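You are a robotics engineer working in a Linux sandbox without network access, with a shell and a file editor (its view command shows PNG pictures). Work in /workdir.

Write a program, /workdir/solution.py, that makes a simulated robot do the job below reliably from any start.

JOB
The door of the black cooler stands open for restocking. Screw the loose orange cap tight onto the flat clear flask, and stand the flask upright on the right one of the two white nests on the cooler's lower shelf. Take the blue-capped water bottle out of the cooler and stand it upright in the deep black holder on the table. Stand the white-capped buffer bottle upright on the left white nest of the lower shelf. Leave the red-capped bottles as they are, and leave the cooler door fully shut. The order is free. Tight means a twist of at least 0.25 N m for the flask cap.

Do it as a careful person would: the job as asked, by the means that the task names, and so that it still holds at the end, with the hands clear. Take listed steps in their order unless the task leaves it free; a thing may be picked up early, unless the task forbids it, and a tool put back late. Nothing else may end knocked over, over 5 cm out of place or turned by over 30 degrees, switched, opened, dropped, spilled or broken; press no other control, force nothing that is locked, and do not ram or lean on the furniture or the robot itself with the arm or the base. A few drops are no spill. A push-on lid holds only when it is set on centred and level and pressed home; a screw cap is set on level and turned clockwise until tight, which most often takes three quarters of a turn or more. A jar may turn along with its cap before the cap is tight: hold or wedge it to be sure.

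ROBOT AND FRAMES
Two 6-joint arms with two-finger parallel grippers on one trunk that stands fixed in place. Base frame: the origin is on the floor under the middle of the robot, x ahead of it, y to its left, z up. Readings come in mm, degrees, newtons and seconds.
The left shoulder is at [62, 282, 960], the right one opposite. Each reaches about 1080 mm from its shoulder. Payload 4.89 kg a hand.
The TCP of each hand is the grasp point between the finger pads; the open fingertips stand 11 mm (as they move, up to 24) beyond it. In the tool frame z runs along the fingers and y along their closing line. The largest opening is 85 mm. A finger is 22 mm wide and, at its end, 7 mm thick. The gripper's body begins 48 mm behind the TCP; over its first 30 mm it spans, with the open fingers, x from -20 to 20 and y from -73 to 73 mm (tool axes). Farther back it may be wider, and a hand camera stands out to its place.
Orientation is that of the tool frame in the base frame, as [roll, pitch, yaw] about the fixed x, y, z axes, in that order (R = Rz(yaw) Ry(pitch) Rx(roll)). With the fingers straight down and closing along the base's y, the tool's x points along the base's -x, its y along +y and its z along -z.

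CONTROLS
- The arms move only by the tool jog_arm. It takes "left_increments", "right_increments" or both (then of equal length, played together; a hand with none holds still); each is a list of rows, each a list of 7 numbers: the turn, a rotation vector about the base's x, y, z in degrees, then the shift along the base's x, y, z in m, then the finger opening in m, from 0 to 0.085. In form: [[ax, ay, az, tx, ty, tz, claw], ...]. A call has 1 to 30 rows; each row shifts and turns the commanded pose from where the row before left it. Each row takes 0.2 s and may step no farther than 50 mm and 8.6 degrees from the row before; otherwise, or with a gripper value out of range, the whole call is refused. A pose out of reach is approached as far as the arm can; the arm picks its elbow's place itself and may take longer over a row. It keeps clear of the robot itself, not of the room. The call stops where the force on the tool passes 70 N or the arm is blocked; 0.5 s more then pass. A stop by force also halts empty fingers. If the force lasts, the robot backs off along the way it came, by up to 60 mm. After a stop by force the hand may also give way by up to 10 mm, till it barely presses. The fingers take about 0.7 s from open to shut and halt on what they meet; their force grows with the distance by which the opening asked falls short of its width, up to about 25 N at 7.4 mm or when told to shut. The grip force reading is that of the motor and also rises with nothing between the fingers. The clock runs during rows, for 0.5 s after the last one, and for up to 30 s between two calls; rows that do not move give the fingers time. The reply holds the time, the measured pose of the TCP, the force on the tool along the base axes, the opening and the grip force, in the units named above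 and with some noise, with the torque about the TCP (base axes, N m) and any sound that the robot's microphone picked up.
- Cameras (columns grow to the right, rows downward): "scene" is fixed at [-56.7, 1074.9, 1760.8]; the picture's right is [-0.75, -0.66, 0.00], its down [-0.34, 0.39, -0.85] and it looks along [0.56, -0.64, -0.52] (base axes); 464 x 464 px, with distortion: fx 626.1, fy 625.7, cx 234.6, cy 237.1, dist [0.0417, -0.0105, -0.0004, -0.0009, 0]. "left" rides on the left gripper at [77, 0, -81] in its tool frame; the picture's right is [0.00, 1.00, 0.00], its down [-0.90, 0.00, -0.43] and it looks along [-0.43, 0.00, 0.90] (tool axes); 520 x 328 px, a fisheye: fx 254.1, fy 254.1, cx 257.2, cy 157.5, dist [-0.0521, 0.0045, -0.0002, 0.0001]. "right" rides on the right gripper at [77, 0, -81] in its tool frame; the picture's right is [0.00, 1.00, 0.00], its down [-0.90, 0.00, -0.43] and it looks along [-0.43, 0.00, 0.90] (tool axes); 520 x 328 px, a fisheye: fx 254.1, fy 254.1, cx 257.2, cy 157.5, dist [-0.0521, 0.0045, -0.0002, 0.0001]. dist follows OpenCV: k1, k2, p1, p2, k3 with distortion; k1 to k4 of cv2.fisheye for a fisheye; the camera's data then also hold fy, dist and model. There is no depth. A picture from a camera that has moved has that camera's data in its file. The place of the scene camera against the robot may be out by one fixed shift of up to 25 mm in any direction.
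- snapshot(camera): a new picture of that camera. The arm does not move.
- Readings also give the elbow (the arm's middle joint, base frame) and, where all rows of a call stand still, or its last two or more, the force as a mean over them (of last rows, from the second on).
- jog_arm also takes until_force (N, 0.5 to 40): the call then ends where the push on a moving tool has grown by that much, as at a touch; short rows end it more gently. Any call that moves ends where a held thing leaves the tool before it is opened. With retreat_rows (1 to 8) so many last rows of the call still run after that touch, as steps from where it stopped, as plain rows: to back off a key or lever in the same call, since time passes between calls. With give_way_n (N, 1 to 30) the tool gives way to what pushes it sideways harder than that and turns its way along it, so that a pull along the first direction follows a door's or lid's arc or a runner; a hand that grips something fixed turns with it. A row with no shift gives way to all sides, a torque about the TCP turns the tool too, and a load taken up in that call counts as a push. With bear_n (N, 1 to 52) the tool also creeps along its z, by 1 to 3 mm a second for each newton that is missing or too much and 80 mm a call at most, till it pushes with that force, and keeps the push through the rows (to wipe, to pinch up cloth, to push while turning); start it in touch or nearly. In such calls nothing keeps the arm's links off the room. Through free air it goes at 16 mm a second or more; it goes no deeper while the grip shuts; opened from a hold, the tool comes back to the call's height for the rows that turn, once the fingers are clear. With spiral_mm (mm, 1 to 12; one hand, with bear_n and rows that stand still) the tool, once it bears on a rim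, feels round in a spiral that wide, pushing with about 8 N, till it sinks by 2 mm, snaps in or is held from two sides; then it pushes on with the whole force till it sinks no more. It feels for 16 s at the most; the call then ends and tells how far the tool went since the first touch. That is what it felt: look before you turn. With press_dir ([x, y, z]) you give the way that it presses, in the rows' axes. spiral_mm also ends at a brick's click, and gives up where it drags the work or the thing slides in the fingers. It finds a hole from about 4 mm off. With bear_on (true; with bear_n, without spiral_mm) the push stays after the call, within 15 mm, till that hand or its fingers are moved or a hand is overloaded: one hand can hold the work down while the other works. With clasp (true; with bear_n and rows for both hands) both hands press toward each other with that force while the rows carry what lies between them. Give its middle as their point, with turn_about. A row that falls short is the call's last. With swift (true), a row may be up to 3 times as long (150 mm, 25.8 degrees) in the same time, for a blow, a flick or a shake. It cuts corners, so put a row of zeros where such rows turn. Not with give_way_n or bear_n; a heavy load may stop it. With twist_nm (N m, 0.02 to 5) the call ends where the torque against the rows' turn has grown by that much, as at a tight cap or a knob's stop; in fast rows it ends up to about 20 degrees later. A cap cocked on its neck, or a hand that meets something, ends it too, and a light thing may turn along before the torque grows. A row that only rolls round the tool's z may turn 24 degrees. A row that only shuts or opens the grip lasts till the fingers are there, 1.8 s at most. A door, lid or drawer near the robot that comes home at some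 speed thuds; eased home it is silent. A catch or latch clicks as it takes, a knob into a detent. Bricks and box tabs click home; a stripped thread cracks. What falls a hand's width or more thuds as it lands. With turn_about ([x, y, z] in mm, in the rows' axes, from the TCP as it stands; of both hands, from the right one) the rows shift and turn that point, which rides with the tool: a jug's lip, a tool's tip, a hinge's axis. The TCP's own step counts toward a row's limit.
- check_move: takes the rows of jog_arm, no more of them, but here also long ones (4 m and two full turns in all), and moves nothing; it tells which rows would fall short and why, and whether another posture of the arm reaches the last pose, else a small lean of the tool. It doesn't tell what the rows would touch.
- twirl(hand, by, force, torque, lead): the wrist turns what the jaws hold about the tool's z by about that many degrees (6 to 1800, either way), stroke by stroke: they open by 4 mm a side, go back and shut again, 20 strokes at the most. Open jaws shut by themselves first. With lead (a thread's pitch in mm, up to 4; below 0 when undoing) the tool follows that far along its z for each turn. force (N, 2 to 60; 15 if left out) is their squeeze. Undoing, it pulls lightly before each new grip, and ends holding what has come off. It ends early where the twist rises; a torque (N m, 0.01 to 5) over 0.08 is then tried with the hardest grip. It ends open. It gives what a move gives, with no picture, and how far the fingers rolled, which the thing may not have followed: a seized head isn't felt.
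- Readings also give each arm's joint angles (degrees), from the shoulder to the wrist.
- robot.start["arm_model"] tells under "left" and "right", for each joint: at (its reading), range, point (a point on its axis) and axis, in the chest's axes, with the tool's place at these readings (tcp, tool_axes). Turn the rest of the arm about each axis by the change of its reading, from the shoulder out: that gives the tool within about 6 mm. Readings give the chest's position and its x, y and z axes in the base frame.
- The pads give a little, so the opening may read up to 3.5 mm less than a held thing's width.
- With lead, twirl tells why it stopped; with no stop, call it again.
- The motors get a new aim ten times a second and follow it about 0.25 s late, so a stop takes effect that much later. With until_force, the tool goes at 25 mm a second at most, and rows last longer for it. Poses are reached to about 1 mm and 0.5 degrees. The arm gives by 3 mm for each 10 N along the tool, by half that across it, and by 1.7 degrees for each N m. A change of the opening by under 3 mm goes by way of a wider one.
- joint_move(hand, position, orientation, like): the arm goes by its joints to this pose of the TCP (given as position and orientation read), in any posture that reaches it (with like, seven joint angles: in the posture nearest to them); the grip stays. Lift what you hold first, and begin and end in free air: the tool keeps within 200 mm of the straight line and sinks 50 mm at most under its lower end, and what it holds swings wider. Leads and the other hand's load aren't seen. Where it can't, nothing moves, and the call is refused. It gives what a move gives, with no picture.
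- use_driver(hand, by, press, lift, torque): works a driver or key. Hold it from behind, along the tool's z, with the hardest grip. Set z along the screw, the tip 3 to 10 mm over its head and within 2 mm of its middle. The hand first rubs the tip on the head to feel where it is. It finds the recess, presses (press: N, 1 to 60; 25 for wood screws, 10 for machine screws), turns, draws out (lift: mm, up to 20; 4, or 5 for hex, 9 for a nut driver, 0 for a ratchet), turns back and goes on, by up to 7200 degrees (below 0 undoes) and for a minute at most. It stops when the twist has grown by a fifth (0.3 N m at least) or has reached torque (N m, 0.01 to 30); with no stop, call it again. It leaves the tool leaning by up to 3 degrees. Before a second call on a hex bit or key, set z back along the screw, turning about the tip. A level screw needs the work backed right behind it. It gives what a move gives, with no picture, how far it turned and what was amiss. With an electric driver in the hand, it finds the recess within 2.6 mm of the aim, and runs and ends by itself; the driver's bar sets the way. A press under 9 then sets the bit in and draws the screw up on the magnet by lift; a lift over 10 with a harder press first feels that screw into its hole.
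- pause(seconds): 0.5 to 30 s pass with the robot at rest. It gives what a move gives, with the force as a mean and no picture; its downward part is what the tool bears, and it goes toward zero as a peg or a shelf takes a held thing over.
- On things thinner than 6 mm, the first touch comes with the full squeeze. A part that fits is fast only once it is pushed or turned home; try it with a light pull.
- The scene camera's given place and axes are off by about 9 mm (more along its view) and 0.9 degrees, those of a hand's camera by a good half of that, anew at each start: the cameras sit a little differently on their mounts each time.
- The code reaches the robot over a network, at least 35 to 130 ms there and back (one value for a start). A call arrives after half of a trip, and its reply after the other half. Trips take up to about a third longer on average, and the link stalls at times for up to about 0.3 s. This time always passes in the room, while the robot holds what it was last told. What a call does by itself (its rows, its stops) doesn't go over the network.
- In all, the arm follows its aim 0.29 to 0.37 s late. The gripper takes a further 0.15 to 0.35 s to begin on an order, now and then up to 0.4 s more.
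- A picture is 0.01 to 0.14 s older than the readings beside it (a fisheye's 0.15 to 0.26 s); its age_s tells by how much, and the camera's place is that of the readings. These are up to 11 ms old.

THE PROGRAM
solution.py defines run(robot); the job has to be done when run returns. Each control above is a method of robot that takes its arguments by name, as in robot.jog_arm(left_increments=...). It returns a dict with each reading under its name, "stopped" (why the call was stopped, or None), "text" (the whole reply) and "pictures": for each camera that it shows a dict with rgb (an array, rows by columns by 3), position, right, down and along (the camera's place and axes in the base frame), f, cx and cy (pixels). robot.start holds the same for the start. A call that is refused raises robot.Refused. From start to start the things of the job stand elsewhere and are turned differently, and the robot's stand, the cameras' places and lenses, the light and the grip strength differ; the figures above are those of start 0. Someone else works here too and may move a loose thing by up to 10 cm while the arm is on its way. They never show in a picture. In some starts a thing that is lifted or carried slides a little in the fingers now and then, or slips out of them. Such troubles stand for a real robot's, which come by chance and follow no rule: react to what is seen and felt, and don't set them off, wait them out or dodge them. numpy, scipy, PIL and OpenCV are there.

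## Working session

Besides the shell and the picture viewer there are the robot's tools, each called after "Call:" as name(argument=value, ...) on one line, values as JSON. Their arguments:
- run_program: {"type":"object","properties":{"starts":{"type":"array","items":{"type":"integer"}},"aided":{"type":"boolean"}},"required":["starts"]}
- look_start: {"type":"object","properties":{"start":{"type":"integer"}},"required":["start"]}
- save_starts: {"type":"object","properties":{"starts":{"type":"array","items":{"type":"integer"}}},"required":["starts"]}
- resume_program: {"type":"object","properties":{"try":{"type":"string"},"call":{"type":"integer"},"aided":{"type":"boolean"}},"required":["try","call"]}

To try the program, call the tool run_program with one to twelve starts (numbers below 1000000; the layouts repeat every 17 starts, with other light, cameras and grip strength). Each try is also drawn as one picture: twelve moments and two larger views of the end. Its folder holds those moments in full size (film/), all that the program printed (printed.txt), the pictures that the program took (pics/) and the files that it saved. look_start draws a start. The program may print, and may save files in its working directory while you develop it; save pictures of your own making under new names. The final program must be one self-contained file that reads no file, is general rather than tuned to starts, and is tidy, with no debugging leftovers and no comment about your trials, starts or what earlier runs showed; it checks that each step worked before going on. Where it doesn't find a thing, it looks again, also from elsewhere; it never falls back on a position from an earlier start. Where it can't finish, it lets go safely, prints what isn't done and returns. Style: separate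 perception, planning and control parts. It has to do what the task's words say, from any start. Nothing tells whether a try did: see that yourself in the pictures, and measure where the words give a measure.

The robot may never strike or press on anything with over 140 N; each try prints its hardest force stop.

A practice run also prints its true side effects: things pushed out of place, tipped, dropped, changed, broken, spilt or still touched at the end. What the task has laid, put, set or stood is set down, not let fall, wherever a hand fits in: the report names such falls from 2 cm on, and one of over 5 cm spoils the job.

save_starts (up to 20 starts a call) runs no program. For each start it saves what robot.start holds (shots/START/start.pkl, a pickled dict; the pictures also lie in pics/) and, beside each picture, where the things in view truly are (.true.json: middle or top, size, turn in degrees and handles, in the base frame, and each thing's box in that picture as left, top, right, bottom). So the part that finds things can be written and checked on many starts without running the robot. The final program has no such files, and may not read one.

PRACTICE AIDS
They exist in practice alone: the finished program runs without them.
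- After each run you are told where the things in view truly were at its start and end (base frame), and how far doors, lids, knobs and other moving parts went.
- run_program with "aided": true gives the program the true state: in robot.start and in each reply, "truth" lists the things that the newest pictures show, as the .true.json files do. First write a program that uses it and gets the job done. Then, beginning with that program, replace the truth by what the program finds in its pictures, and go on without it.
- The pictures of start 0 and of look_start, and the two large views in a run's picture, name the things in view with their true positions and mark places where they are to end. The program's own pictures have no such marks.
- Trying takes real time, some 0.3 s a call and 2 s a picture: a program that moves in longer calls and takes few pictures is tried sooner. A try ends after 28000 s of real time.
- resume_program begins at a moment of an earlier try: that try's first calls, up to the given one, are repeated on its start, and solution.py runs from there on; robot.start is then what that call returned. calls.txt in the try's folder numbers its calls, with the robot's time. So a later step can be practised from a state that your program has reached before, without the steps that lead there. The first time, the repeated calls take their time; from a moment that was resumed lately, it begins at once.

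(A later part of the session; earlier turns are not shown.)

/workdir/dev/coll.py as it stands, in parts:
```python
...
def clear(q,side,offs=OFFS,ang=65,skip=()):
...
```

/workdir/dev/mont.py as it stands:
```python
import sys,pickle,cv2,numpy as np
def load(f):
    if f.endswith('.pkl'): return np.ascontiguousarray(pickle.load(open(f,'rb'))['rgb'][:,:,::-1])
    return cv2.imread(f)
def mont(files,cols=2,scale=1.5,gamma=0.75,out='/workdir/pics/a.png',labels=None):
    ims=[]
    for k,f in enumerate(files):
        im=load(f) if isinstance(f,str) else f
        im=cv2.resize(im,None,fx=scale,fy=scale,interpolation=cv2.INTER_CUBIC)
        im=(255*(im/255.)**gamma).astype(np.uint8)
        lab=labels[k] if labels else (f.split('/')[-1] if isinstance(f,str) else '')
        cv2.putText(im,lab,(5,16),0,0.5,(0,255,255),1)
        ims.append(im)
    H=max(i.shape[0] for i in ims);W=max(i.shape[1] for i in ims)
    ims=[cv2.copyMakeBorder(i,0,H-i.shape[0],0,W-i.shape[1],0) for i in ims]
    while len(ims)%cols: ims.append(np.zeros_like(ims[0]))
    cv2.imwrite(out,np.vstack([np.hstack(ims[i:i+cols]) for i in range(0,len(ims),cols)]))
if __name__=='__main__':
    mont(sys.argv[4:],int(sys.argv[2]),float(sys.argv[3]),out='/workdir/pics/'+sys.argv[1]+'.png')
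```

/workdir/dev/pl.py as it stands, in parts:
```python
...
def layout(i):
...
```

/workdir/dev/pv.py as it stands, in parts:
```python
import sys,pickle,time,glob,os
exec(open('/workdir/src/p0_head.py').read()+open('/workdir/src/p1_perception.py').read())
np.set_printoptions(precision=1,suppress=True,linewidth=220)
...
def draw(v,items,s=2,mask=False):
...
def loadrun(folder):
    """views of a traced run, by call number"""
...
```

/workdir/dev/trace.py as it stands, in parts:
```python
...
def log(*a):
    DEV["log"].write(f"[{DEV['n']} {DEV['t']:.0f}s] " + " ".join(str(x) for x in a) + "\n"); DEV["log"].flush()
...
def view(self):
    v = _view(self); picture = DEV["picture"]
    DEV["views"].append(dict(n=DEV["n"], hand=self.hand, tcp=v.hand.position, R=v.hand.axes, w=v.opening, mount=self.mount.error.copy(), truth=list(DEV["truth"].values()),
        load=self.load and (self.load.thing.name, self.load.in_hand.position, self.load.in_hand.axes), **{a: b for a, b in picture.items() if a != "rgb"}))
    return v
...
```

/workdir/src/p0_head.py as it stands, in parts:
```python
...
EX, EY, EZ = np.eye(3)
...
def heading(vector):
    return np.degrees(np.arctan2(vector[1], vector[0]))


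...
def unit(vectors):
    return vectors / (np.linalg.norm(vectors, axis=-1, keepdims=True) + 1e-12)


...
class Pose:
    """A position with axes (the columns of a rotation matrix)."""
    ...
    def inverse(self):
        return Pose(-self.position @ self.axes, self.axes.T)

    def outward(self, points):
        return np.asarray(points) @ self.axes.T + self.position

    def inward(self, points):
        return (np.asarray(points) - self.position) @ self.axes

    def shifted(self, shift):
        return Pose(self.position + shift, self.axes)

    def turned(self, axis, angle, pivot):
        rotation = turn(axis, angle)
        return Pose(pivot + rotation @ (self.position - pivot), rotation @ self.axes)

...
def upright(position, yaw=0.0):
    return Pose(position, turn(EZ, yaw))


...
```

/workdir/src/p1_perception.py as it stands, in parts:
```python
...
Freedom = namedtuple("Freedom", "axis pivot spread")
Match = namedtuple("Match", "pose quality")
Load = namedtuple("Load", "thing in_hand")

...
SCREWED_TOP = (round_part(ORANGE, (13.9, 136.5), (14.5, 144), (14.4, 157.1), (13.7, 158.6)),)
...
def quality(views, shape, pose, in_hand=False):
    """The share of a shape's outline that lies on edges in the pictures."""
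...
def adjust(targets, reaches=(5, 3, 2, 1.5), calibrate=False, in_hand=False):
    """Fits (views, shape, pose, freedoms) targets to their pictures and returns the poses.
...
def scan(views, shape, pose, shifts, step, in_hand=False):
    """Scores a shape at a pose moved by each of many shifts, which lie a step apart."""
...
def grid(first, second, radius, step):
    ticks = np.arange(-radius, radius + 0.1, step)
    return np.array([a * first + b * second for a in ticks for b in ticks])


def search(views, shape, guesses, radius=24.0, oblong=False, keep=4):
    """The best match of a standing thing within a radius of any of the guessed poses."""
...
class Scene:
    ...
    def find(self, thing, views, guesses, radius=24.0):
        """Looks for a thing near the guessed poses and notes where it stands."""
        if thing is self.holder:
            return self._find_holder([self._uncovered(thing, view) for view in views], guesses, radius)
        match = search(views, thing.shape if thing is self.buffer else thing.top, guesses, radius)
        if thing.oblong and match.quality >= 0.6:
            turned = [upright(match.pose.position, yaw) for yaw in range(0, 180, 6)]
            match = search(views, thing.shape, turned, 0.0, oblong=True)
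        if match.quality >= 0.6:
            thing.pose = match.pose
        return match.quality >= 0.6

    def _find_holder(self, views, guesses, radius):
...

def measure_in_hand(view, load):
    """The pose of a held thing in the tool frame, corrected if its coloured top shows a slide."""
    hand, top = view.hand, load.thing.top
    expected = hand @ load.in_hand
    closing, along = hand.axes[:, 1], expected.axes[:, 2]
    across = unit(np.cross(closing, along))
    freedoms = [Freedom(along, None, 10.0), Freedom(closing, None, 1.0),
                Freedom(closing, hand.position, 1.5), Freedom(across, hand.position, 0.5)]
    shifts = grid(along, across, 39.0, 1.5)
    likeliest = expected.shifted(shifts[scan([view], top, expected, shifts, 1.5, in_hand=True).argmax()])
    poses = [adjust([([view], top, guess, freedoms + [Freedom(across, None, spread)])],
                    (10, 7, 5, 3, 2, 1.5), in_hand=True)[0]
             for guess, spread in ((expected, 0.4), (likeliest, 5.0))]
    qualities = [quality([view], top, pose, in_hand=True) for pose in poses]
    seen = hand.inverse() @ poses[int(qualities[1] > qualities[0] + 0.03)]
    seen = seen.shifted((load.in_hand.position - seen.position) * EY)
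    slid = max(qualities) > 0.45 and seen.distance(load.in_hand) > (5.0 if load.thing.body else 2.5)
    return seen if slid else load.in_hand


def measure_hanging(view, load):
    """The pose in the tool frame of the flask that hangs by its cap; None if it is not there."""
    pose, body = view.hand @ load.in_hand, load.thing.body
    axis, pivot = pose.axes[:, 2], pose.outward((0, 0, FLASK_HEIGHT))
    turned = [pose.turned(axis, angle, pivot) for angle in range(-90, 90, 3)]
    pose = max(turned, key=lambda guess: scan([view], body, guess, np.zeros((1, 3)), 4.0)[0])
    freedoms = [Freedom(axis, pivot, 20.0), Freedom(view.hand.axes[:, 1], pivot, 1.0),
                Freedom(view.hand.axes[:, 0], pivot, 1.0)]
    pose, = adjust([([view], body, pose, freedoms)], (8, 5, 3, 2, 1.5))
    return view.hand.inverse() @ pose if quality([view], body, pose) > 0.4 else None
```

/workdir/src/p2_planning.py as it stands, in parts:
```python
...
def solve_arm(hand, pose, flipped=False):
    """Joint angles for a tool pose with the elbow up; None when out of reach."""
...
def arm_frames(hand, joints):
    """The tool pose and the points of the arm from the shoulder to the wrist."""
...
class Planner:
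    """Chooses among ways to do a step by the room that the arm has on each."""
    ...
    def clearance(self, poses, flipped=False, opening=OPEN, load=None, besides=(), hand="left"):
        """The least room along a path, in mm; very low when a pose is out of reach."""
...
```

```bash
cd /workdir; cat > dev/lg.sh <<'E'
#!/bin/bash
# lg.sh run from to
awk -v a=$2 -v b=$3 '{n=substr($1,2)+0} n>=a && n<=b' /workdir/runs/$1*/log.txt | grep -v snapshot | sed 's/jog_arm //; s/stopped in row [0-9]* (.* hand): //; s/the force on the tool changed by as much[^h]*\(h[^e][^h]*\)*/TOUCH /; s/ {} / /; s/ q6 [-0-9.]*//' | cut -c1-190
E
chmod +x dev/lg.sh; echo 12; dev/lg.sh 020_start12 140 160; echo 13;  dev/lg.sh 020_start13 104 114; echo 15; dev/lg.sh 020_start15 20 27;dev/lg.sh 020_start15 97 112; echo 20; dev/lg.sh 020_start20 112 124
```

```text
12
[140 304s] _take l [676.3, 551.5, 1139.7] w 85.2 F [1.5, -0.4, -0.2] T [-0.03, 0.03, -0.02] 
[141 304s]    find buffer bottle True q 0.87 guesses 1 err [ 1.7 -0.3  0.   0. ]
[142 307s] _take l [677.1, 551.6, 917.4] w 85.2 F [-0.1, 0.4, -0.8] T [-0.03, -0.06, -0.04] 
[143 307s]    find buffer bottle True q 0.84 guesses 1 err [ 0.4 -0.2  0.   0. ]
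[144 308s] _take l [725.4, 555.2, 907.6] w 85.2 F [0.0, 0.1, 0.0] T [0.01, 0.01, 0.02] 
[145 308s]    find buffer bottle True q 0.88 guesses 1 err [-0.   0.4  0.   0. ]
[146 311s] _take {'until_force': 8} l [779.7, 560.3, 901.8] w 85.2 F [0.3, -0.7, -0.1] T [0.0, 0.02, 0.0] 
[147 314s] _take l [779.7, 560.0, 901.8] w 73.1 F [-0.4, -0.3, -0.4] T [0.02, -0.02, 0.05] 
[148 316s] _lift l [779.5, 559.8, 962.0] w 39.5 F [-0.5, 0.4, -0.6] T [0.08, 0.02, 0.02] 
[149 319s] _lift l [779.8, 560.8, 1141.9] w 39.5 F [-0.3, 0.4, -5.8] T [-0.01, 0.01, -0.04] 
[150 323s] _travel l [618.1, 39.4, 1145.0] w 38.8 F [0.3, -1.0, -5.7] T [-0.05, -0.01, 0.01] 
[151 324s] _set_down l [619.5, 39.7, 1147.0] w 38.8 F [-0.3, 0.9, -5.3] T [-0.05, 0.02, -0.01] 
[152 324s]     in_hand buffer bottle change [0. 0. 0.] tilt 0.1 err [-0.2 -0.5 59.2] true tilt 2 yaw err -84.2
[152 324s]    find flask True q 0.81 guesses 1 err [  0.9   0.5   0.  -67.2]
[152 324s] BADFIND flask [  0.9   0.5   0.  -67.2] 0.81
[153 327s] _set_down l [796.5, -0.1, 1148.5] w 39.2 F [-7.4, -2.4, 1.2] T [-0.27, 0.87, 0.39] 
[153 327s] SLID _set_down buffer bottle [-72.  -1.  14.] -> [-65.   1. -36.] tilt 2 -> 42 z 1092.0
[154 329s] _set_down l [798.0, 0.0, 1148.4] w 39.6 F [-5.4, -6.4, 3.6] T [-0.64, 1.0, 0.63] 
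[155 329s]     in_hand buffer bottle change [0. 0. 0.] tilt 0.9 err [50.3 -8.4 42.6] true tilt 43 yaw err -83.5
[155 329s]    find flask True q 0.85 guesses 1 err [ 0.1 -0.2  0.   1.1]
[156 330s] _set_down {'until_force': 3} l [798.0, -0.1, 1148.7] w 39.0 F [-1.1, -1.4, -2.0] T [-0.18, 0.08, 0.18] TOUCH he c
[157 332s] _set_down l [620.1, 40.1, 1146.7] w 39.1 F [-0.6, -0.3, -5.4] T [-0.05, -0.07, 0.02] 
[157 332s] SLID _set_down buffer bottle [-65.   2. -39.] -> [-79.   0.  10.] tilt 43 -> 9 z 1067.0
[158 332s]     in_hand buffer bottle change [0. 0. 0.] tilt 0.2 err [ 5.4 -1.  65.9] true tilt 9 yaw err -78.2
[158 332s]    find flask True q 0.81 guesses 1 err [  0.9   0.2   0.  -67.3]
[158 332s] BADFIND flask [  0.9   0.2   0.  -67.3] 0.81
[159 335s] _set_down l [795.9, 0.6, 1147.5] w 38.8 F [-2.7, -1.9, -2.5] T [-0.18, 0.24, 0.21] 
[159 335s] SLID _set_down buffer bottle [-79.   0.  10.] -> [-66.   1. -38.] tilt 9 -> 43 z 1090.0
[160 336s] _set_down l [798.2, 0.4, 1146.7] w 38.8 F [-5.1, -2.4, -1.9] T [-0.31, 0.48, 0.33] 
13
[104 240s]    find flask True q 0.96 guesses 1 err [0.2 0.1 0.  0.1]
[105 243s] _take {'until_force': 8} l [847.4, 390.8, 884.3] w 85.1 F [0.8, 0.4, -0.3] T [0.02, -0.03, 0.01] 
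[106 246s] _take l [847.4, 390.9, 884.3] w 38.4 F [-0.5, 0.3, -0.3] T [0.01, 0.02, 0.01] 
[107 248s] _lift l [848.5, 390.1, 945.3] w 24.3 F [-0.2, -0.8, -0.8] T [-0.03, 0.02, -0.01] 
[107 248s] SLID _lift orange cap [67. -0. -6.] -> [22.  0. -2.] tilt 0 -> 10 z 967.0
[107 248s] SLID _lift flask [-3. -0. 13.] -> [-44.  -0.  29.] tilt 0 -> 10 z 895.0
[108 250s] _lift l [845.6, 391.3, 1139.2] w 24.3 F [0.3, -0.4, 0.0] T [0.0, 0.02, 0.0] 
[109 256s] _travel l [620.4, -96.7, 1131.1] w 24.3 F [0.3, 0.5, 0.1] T [0.02, 0.02, 0.0] 
[110 257s] _set_down l [619.7, -95.9, 1128.5] w 24.3 F [-0.1, -0.3, -1.0] T [0.0, 0.01, 0.04] 
[111 257s]     in_hand flask change [-45.3   0.    5.6] tilt 0.2 err [-11.2   2.2  -1. ] true tilt 10 yaw err 1.8
[111 257s]    find water bottle True q 0.98 guesses 1 err [ 0.  1.  0. -0.]
[112 260s] _set_down l [776.4, -129.1, 1134.8] w 28.1 F [-12.5, -3.5, 20.2] T [0.01, 2.37, 0.4] 
[112 260s] SLID _set_down orange cap [22.  0. -1.] -> [21. -1. 21.] tilt 9 -> 45 z 1148.0
[112 260s] SLID _set_down flask [-44.  -0.  29.] -> [-45.   0. -11.] tilt 10 -> 45 z 1096.0
[113 262s] _set_down l [741.7, -144.5, 1042.2] w 29.7 F [18.8, -24.2, 117.0] T [-0.24, -1.65, -0.6] the force on the tool passed its limit at 480 N (the reading
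[113 262s] STOP _set_down the force on the tool passed its limit at 480 N (the readings are from after the
[113 262s] SLID _set_down orange cap [21. -1. 21.] -> [ 2. -0. 23.] tilt 45 -> 82 z 1030.0
[113 262s] SLID _set_down flask [-45.   0. -11.] -> [-51.   0. -29.] tilt 45 -> 82 z 1020.0
[114 263s] _travel l [757.9, -159.9, 1056.3] w 28.2 F [-1.1, 1.1, 2.5] T [0.06, 0.09, -0.02] the arm was blocked (forearm on something outside); the comm heard: thud
[114 263s] STOP _travel the arm was blocked (forearm on something outside); the commanded pose is now th
[114 263s] THUD _travel
15
[20 48s] _take l [851.0, 500.1, 826.1] w 28.5 F [0.1, -0.6, 0.0] T [0.0, -0.01, 0.0] 
[21 49s] _lift l [851.1, 500.1, 885.5] w 28.5 F [0.8, 1.2, -0.2] T [0.04, -0.04, -0.04] 
[22 52s] _lift l [850.1, 499.6, 1031.0] w 28.5 F [-0.6, -0.6, 0.0] T [0.03, 0.01, 0.01] 
[23 56s] _seat_cap l [859.3, 374.2, 1030.6] w 28.0 F [0.0, -0.4, 0.3] T [0.0, -0.02, -0.03] 
[23 56s] SLID _seat_cap orange cap [ 1. -1. 18.] -> [ 1.  0. 30.] tilt 0 -> 0 z 1001.0
[24 56s]     in_hand orange cap change [-1.5  0.  14. ] tilt 0.3 err [ 0.3  1.6 -2. ] true tilt 0 yaw err -81.7
[24 56s]    find flask True q 0.95 guesses 1 err [-0.7 -0.1  0.  -0.1]
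[24 56s]    find black holder True q 0.51 guesses 1 err [-0.3  0.   0.  -0.5]
[25 58s] _hook_cap l [844.7, 372.2, 1006.6] w 28.0 F [0.4, 0.0, 0.0] T [0.01, 0.0, 0.01] 
[26 61s] _hook_cap {'until_force': 2} l [844.6, 371.9, 989.7] w 28.0 F [-0.7, 1.3, 1.1] T [0.03, -0.03, 0.0] TOUCH he 
[27 65s] _hook_cap l [858.1, 372.9, 989.8] w 28.0 F [-0.8, -1.0, -1.2] T [-0.03, 0.0, 0.02] 
[97 224s] _take {'until_force': 8} l [848.1, 439.2, 884.9] w 85.6 F [0.4, -1.4, 0.0] T [-0.01, 0.01, 0.0] 
[98 226s] _take l [848.6, 439.4, 884.9] w 38.2 F [0.0, 0.0, 1.1] T [0.0, 0.04, 0.05] 
[99 228s] _lift l [847.5, 439.0, 945.1] w 38.2 F [0.0, -0.2, -0.8] T [-0.01, 0.02, -0.01] 
[100 231s] _lift l [848.9, 439.8, 1140.0] w 38.2 F [0.2, 0.3, 0.6] T [0.01, 0.0, -0.01] 
[100 231s] SLID _lift orange cap [67.  0. -5.] -> [ 62.   0. -10.] tilt 0 -> 3 z 1203.0
[101 236s] _travel l [618.7, -96.0, 1129.6] w 38.2 F [0.8, 0.2, -0.6] T [0.0, -0.02, 0.03] 
[101 236s] SLID _travel orange cap [ 62.   0. -10.] -> [ 59.   0. -17.] tilt 3 -> 7 z 1191.0
[102 236s]     in_hand flask change [0. 0. 0.] tilt 0.1 err [ 2.4 -0.   3.7] true tilt 7 yaw err -0.1
[102 236s]    find water bottle True q 0.98 guesses 1 err [1.6 0.1 0.  0. ]
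[103 238s] _set_down l [787.5, -133.3, 1128.6] w 38.2 F [-1.3, -0.7, -0.5] T [0.0, 0.01, -0.03] 
[104 238s]     in_hand flask change [-5.7  0.  -7.8] tilt 1.3 err [-8.5  1.5  0.1] true tilt 7 yaw err -0.1
[105 241s] _set_down {'until_force': 3} l [785.9, -136.9, 1118.7] w 38.2 F [0.3, -0.9, -1.2] T [-0.02, 0.05, -0.03] the arm was blocked (forearm on something outside); the comm
[105 241s] STOP _set_down the arm was blocked (forearm on something outside); the commanded pose is now th
[106 247s] _travel l [859.9, 439.6, 1140.3] w 38.2 F [-1.0, 0.1, 0.0] T [-0.03, 0.0, -0.01] 
[107 247s]     in_hand flask change [0. 0. 0.] tilt 0.2 err [-8.2 -0.6  0.8] true tilt 8 yaw err -0.1
[108 249s] _set_down l [859.2, 437.1, 948.2] w 38.2 F [0.3, 0.6, -2.0] T [-0.01, 0.03, -0.02] 
[109 249s]     in_hand flask change [0. 0. 0.] tilt 0.3 err [-8.  -0.2  1.7] true tilt 7 yaw err 0.5
[110 254s] _set_down {'until_force': 3} l [859.5, 439.0, 892.9] w 38.2 F [0.9, -0.2, 1.7] T [0.0, 0.0, 0.0] TOUCH he 
[111 256s] _release l [859.4, 438.9, 892.9] w 85.3 F [-0.4, -0.4, 0.5] T [0.01, 0.0, 0.0] 
[111 256s] MOVED _release flask [867. 439. 881.] -> [878. 439. 878.] yaw 180.0 tilt 0 hand [859. 439. 893.]
[112 259s] _release l [758.5, 439.1, 922.4] w 85.3 F [0.0, -0.7, 0.1] T [-0.01, -0.02, 0.04] 
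20
[112 239s] _take {'until_force': 8} l [846.2, 488.4, 882.6] w 85.3 F [-0.6, 0.2, -0.5] T [-0.05, 0.0, -0.01] 
[113 242s] _take l [846.2, 488.5, 882.6] w 38.3 F [-0.5, -0.2, 0.6] T [0.03, 0.05, -0.02] 
[114 243s] _lift l [846.0, 487.5, 944.3] w 38.3 F [-0.5, -1.2, -0.5] T [0.01, 0.03, 0.04] 
[115 246s] _lift l [846.8, 489.8, 1139.9] w 38.3 F [0.5, 0.6, -0.1] T [0.01, 0.0, 0.0] 
[116 251s] _travel l [619.8, -46.7, 1127.9] w 38.3 F [-0.3, -0.2, -0.8] T [0.0, 0.01, -0.03] 
[116 251s] SLID _travel orange cap [69.  1. -6.] -> [69.  0.  3.] tilt 0 -> 8 z 1194.0
[117 251s]     in_hand flask change [-3.9  0.  -8.5] tilt 6.5 err [0.6 0.1 0.2] true tilt 8 yaw err 0.0
[117 251s]    find water bottle True q 0.97 guesses 1 err [-2.2 -0.4  0.   0. ]
[118 254s] _set_down l [786.9, -82.9, 1126.1] w 38.3 F [1.2, -0.5, 0.1] T [-0.01, 0.03, -0.03] 
[119 254s]     in_hand flask change [0. 0. 0.] tilt 6.5 err [ 0.7 -0.1 -0.6] true tilt 8 yaw err 0.0
[120 257s] _set_down {'until_force': 3} l [786.6, -81.2, 1098.9] w 38.3 F [-0.6, 0.4, 0.5] T [-0.01, -0.05, 0.0] TOUCH he 
[121 259s] _release l [786.5, -81.2, 1098.8] w 84.9 F [0.6, -0.3, 1.0] T [-0.03, -0.04, -0.02] 
[122 261s] _release l [684.9, -59.9, 1115.5] w 84.9 F [0.3, 0.9, 0.3] T [0.01, 0.02, 0.03] 
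[123 261s]    find flask True q 0.73 guesses 1 err [-0.8  0.1  0.   0.3]
[124 263s] _release l [615.1, -46.2, 1113.7] w 84.9 F [0.6, 0.2, -0.4] T [0.02, -0.01, 0.02] 
```

```bash
cd /workdir/dev; cat > t11.py <<'E'
from pl import *
import pv
V,_=pv.loadrun('020_start15')
sc=layout(15);pl=Planner(sc)
h=V[104].hand
print(h.position,heading(h.axes[:,2]),-np.degrees(np.arcsin(h.axes[2,2])),np.degrees(np.arcsin(h.axes[2,1])))
for p in (Pose(h.position,h.axes),Pose((785.9,-136.9,1118.7),h.axes),Pose((787,-133,1100),h.axes)):
    q=solve_arm('left',p,True);print(q);print(arm_frames('left',q)[1]);print(pl.clearance([p],True,38))
E
python3 t11.py; grep -A0 '^\[10[345] ' ../runs/020_start15/log.txt | cut -c1-330; ls ../runs/020_start15/film; sed -n 103,106p ../runs/020_start15/calls.txt
```

```text
[ 787.5 -133.3 1128.6] -12.092944824296628 14.999906468202711 -0.051763710941248556
[  34.4   52.9    0.    26.7  -26.6 -111.5    6. ]
[[ -18.   306.2  960. ]
 [ 261.6  114.6 1216.4]
 [ 335.6  222.6 1216.4]
 [ 653.7    4.7 1287.3]
 [ 581.9 -100.1 1287.3]
 [ 558.9  -84.3 1191.2]]
22.9945593307244
[  34.7   52.8    0.    28.2  -25.1 -111.8    6.1]
[[ -18.6  306.6  960. ]
 [ 259.7  113.6 1216.7]
 [ 334.4  221.2 1216.7]
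 [ 652.6    0.5 1277.4]
 [ 580.2 -103.8 1277.4]
 [ 557.3  -87.9 1181.3]]
27.380133749197782
[  34.4   51.7    0.    33.2  -21.3 -111.5    6. ]
[[ -18.   306.2  960. ]
 [ 257.1  117.6 1223.5]
 [ 331.1  225.7 1223.5]
 [ 653.2    5.  1258.7]
 [ 581.4  -99.8 1258.7]
 [ 558.4  -84.  1162.6]]
36.253724396087605
[103 238s] jog_arm _set_down {} l [787.5, -133.3, 1128.6] w 38.2 F [-1.3, -0.7, -0.5] T [0.0, 0.01, -0.03] q6 6.0 
[104 238s] snapshot _look_at_load {'camera': 'left'} l None w None F None T None q6 0 
[104 238s]     in_hand flask change [-5.7  0.  -7.8] tilt 1.3 err [-8.5  1.5  0.1] true tilt 7 yaw err -0.1
[105 241s] jog_arm _set_down {'until_force': 3} l [785.9, -136.9, 1118.7] w 38.2 F [0.3, -0.9, -1.2] T [-0.02, 0.05, -0.03] q6 6.7 stopped in row 6 (left hand): the arm was blocked (forearm on something outside); the comm
[105 241s] STOP _set_down stopped in row 6 (left hand): the arm was blocked (forearm on something outside); the commanded pose is now th
00_0s.png
01_20s.png
02_42s.png
03_65s.png
04_85s.png
05_97s.png
06_124s.png
07_138s.png
08_164s.png
09_198s.png
10_221s.png
11_261s.png
103 238.4 s jog_arm
104 238.5 s snapshot
105 241.1 s jog_arm
106 246.6 s jog_arm
```

```bash
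cd /workdir/dev; cat > t10.py <<'E'
from pv import *
ims=[]
for r,n,th in (('020_start10',54,'flask'),('020_start20',57,'flask'),('020_start15',51,'flask'),('020_start15',104,'flask'),('020_start13',111,'flask'),('020_start12',152,'buffer'),('020_start15',24,'cap'),('020_start20',117,'flask'),('020_start12',158,'flask')):
    V,sc=loadrun(r);v=V[n]
    ims.append(cv2.resize(draw(v,[],1),None,fx=1.25,fy=1.25,interpolation=cv2.INTER_CUBIC))
cv2.imwrite('/workdir/pics/a.png',np.vstack([np.hstack(ims[i:i+3]) for i in (0,3,6)]))
E
python3 t10.py
```

```text
(no output)
```

View /workdir/pics/a.png

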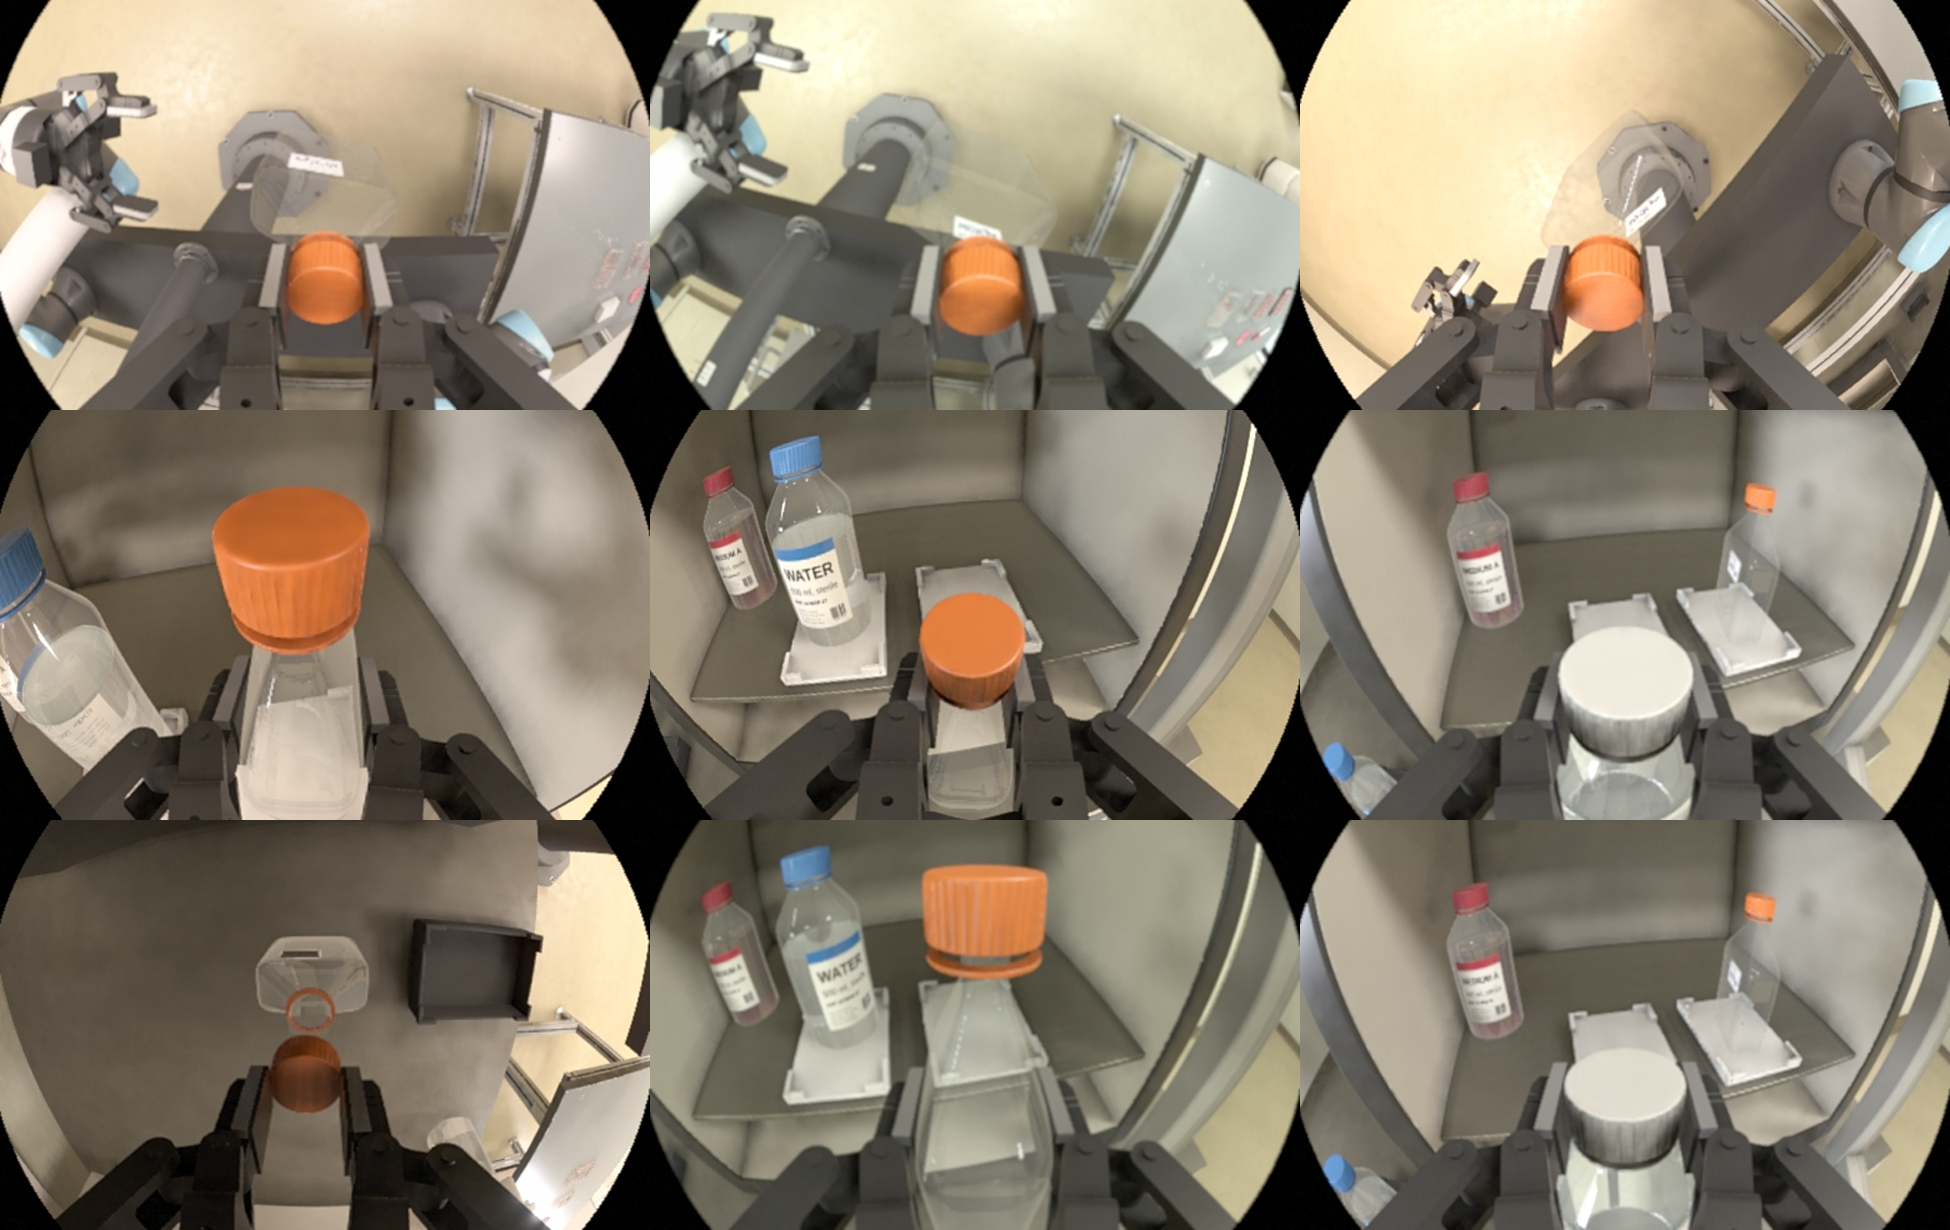

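```bash
cd /workdir; python3 - <<'E'
p=open('src/p1_perception.py').read()
p=p.replace('Load = namedtuple("Load", "thing in_hand")','Load = namedtuple("Load", "thing in_hand width")')
a=p.index("def measure_in_hand(");b=p.index("def measure_hanging(")
p=p[:a]+'''def measure_in_hand(view, load):
    """The load as its coloured top shows it; unchanged unless it has slid in the fingers.

    A thing slides along its axis and swivels about the line between the finger pads.
    """
    hand, top = view.hand, load.thing.top
    expected, middle = hand @ load.in_hand, top[0].vertices.mean(0)
    closing, along = hand.axes[:, 1], expected.axes[:, 2]
    across = unit(np.cross(closing, along))
    grip = expected.outward(expected.inward(hand.position) * EZ)
    room = (expected.outward(middle) - grip) @ along + 30
    shifts = grid(along, across, 15.0, 1.5)
    guesses = [expected.shifted(-slide * along) for slide in np.arange(0, max(room, 15), 14)]
    freedoms = [Freedom(along, None, 10.0), Freedom(across, None, 6.0), Freedom(closing, None, 1.0)]
    matches = []
    for guess in guesses:
        pose = guess.shifted(shifts[scan([view], top, guess, shifts, 1.5, in_hand=True).argmax()])
        for reaches in ((8, 5, 3), (4, 3, 2, 1.5)):
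            lever = pose.outward(middle) - grip
            if lever @ along > 35:
                swivel = np.degrees(np.arcsin(np.cross(pose.axes[:, 2], unit(lever)) @ closing))
                pose = pose.turned(closing, swivel, pose.outward(middle))
            pose, = adjust([([view], top, pose, freedoms)], reaches, in_hand=True)
        matches.append(Match(pose, quality([view], top, pose, in_hand=True)))
    pose, match = max(matches, key=lambda match: match.quality)
    slide = hand.axes.T @ (pose.outward(middle) - expected.outward(middle))
    if match < 0.45 or np.hypot(slide[0], slide[2]) < (5.5 if load.thing.body else 3.0):
        return load
    return load._replace(in_hand=(hand.inverse() @ pose).shifted(-slide[1] * EY))


'''+p[b:]
p=p.replace('''    """The pose in the tool frame of the flask that hangs by its cap; None if it is not there."""''','''    """The flask that hangs by its cap, as its body shows it; None if that is not seen."""''')
p=p.replace('''    return view.hand.inverse() @ pose if quality([view], body, pose) > 0.4 else None''','''    return load._replace(in_hand=view.hand.inverse() @ pose) if quality([view], body, pose) > 0.45 else None''')
p=p.replace('''            turned = [upright(match.pose.position, yaw) for yaw in range(0, 180, 6)]
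            match = search(views, thing.shape, turned, 0.0, oblong=True)
''','''            turned = [upright(match.pose.position, yaw) for yaw in range(0, 180, 6)]
            as_guessed = search(views, thing.shape, [match.pose], 0.0, oblong=True)
            match = search(views, thing.shape, turned, 0.0, oblong=True)
            if len(guesses) == 1 and as_guessed.quality > max(match.quality - 0.12, 0.6):
                match = as_guessed
''')
open('src/p1_perception.py','w').write(p)
E
cat > dev/t12.py <<'E'
from pv import *
import pv
NM={"orange cap": "flask cap", "flask": "culture flask", "water bottle": "sterile water bottle","buffer bottle": "buffer bottle"}
_q=pv.quality;Q=[]
def q(*a,**k):
    r=_q(*a,**k);Q.append(r);return r
pv.quality=q
for r in sys.argv[1:]:
    folder=glob.glob(f'/workdir/runs/{r}')[0]
    V,sc=loadrun(folder);sc.flask.top=SCREWED_TOP;out=[];first={}
    for n,v in V.items():
        if not v.load or NM[v.load.thing.name] not in v.truth: first={};continue
        th=v.load.thing;t=v.truth[NM[th.name]];load=first.setdefault(th,v.load);Q.clear();t0=time.time()
        m=measure_in_hand(v,load);w=v.hand@m.in_hand;half={"flask": 78, "orange cap": 8.5}.get(th.name, 88)
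        e=w.outward((0,0,half))-t['centre']
        out.append(f'{n} {th.name[:3]} q{max(Q):.2f}'+(f' CH e{e} tilt {w.tilt:.1f}/{t["tilt"]}' if m is not load else f' e{e} /{t["tilt"]}' if np.abs(e).max()>3 else ''))
    print(r,' | '.join(out),f't{time.time()-t0:.2f}')
E
cd dev; sed -i 's/Pose(\*d\[.load.\]\[1:\]))/Pose(*d["load"][1:3]),d["w"])/' pv.py; python3 t12.py 020_start{10,11,12,13,14,15,16,20} 019_start9
```

```text
020_start10 25 ora q0.87 | 41 fla q0.72 | 54 fla q0.91 | 83 fla q0.84 | 85 fla q0.84 | 87 fla q0.81 | 110 fla q0.89 | 112 fla q0.91 | 130 wat q0.92 | 134 wat q0.94 | 136 wat q0.92 | 154 buf q0.97 | 156 buf q0.98 t0.28
020_start11 26 ora q0.73 CH e[-0.1  1.4 -3.7] tilt 0.4/0 | 43 fla q0.74 e[-1.9 -3.8 -0.2] /1 | 59 fla q0.87 CH e[-1.2  1.8  3.8] tilt 0.4/0 | 89 fla q0.89 e[ 4.2 -3.  -1.9] /1 | 91 fla q0.85 CH e[0.5 0.9 2.6] tilt 0.7/1 | 93 fla q0.87 e[ 4.2 -2.6 -1.2] /1 | 118 fla q0.92 | 121 fla q0.94 | 142 wat q0.93 | 147 wat q0.97 | 150 wat q0.97 | 171 buf q0.94 | 174 buf q0.94 t0.27
020_start12 26 ora q0.82 | 42 fla q0.74 | 53 fla q0.89 | 81 fla q0.88 | 83 fla q0.87 | 85 fla q0.82 | 107 fla q0.90 | 109 fla q0.91 | 127 wat q0.90 | 131 wat q0.94 | 133 wat q0.90 | 152 buf q0.87 CH e[ 3.4 -1.2 -1.2] tilt 0.1/2 | 155 buf q0.42 e[50.3 -8.4 42.6] /43 | 158 buf q0.54 CH e[15.6 -2.8 -5.4] tilt 0.2/9 | 161 buf q0.39 e[51.4 -8.8 42.9] /44 | 165 buf q0.47 CH e[18.5 -3.6 -6.6] tilt 0.1/10 | 167 buf q0.46 CH e[ 63.  -11.6 -27. ] tilt 0.7/45 | 171 buf q0.43 e[ 6.7 -1.2 68.6] /11 | 174 buf q0.41 e[51.5 -7.8 44.8] /45 | 179 buf q0.50 CH e[16.  -2.5 18.2] tilt 0.4/9 | 181 buf q0.39 e[55.1 -9.  42.7] /48 | 185 buf q0.61 CH e[14.8  2.4 -4. ] tilt 0.1/9 t0.30
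020_start13 25 ora q0.76 | 41 fla q0.71 | 54 fla q0.84 | 81 fla q0.83 | 83 fla q0.83 | 85 fla q0.77 | 111 fla q0.82 CH e[-11.4   2.1  -1.1] tilt 0.1/10 t0.15
020_start14 24 ora q0.87 | 41 fla q0.74 | 53 fla q0.83 | 81 fla q0.82 e[-0.4 -3.2 -1.4] /1 | 83 fla q0.79 e[-1.1 -3.7 -1.6] /1 | 85 fla q0.72 e[-1.1 -3.9 -1.4] /1 | 107 fla q0.92 | 110 fla q0.94 | 128 wat q0.89 | 131 wat q0.94 | 133 wat q0.86 | 151 buf q0.94 | 153 buf q0.94 t0.17
020_start15 24 ora q0.82 CH e[ 0.3  1.5 -1.9] tilt 0.3/0 | 40 fla q0.73 | 51 fla q0.83 | 76 fla q0.90 | 78 fla q0.84 | 80 fla q0.82 | 102 fla q0.43 e[ 2.4 -0.   3.7] /7 | 104 fla q0.76 CH e[ 4.2 -0.8  0.6] tilt 11.7/7 | 107 fla q0.81 CH e[ 2.9 -0.2  0.4] tilt 11.4/8 | 109 fla q0.75 CH e[3.3 0.4 0.8] tilt 10.8/7 t0.14
020_start16 25 ora q0.87 | 41 fla q0.81 | 52 fla q0.90 | 80 fla q0.91 | 82 fla q0.90 | 84 fla q0.91 | 109 fla q0.90 | 111 fla q0.93 | 130 wat q0.94 | 134 wat q0.92 | 136 wat q0.92 | 155 buf q0.98 | 157 buf q0.98 t0.17
020_start20 28 ora q0.73 | 43 fla q0.64 | 57 fla q0.83 | 87 fla q0.84 | 89 fla q0.82 | 92 fla q0.75 | 117 fla q0.88 CH e[0.5 0.1 0.2] tilt 6.8/8 | 119 fla q0.85 CH e[ 0.5 -0.1 -0.7] tilt 7.4/8 | 138 wat q0.84 | 143 wat q0.93 | 146 wat q0.94 | 166 buf q0.96 | 168 buf q0.96 t0.17
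019_start9 27 ora q0.88 | 47 fla q0.77 | 59 fla q0.89 | 88 fla q0.87 | 90 fla q0.91 | 92 fla q0.85 | 119 fla q0.90 | 121 fla q0.91 | 144 wat q0.93 | 148 wat q0.96 | 150 wat q0.95 | 173 buf q0.96 | 175 buf q0.95 t0.17
```

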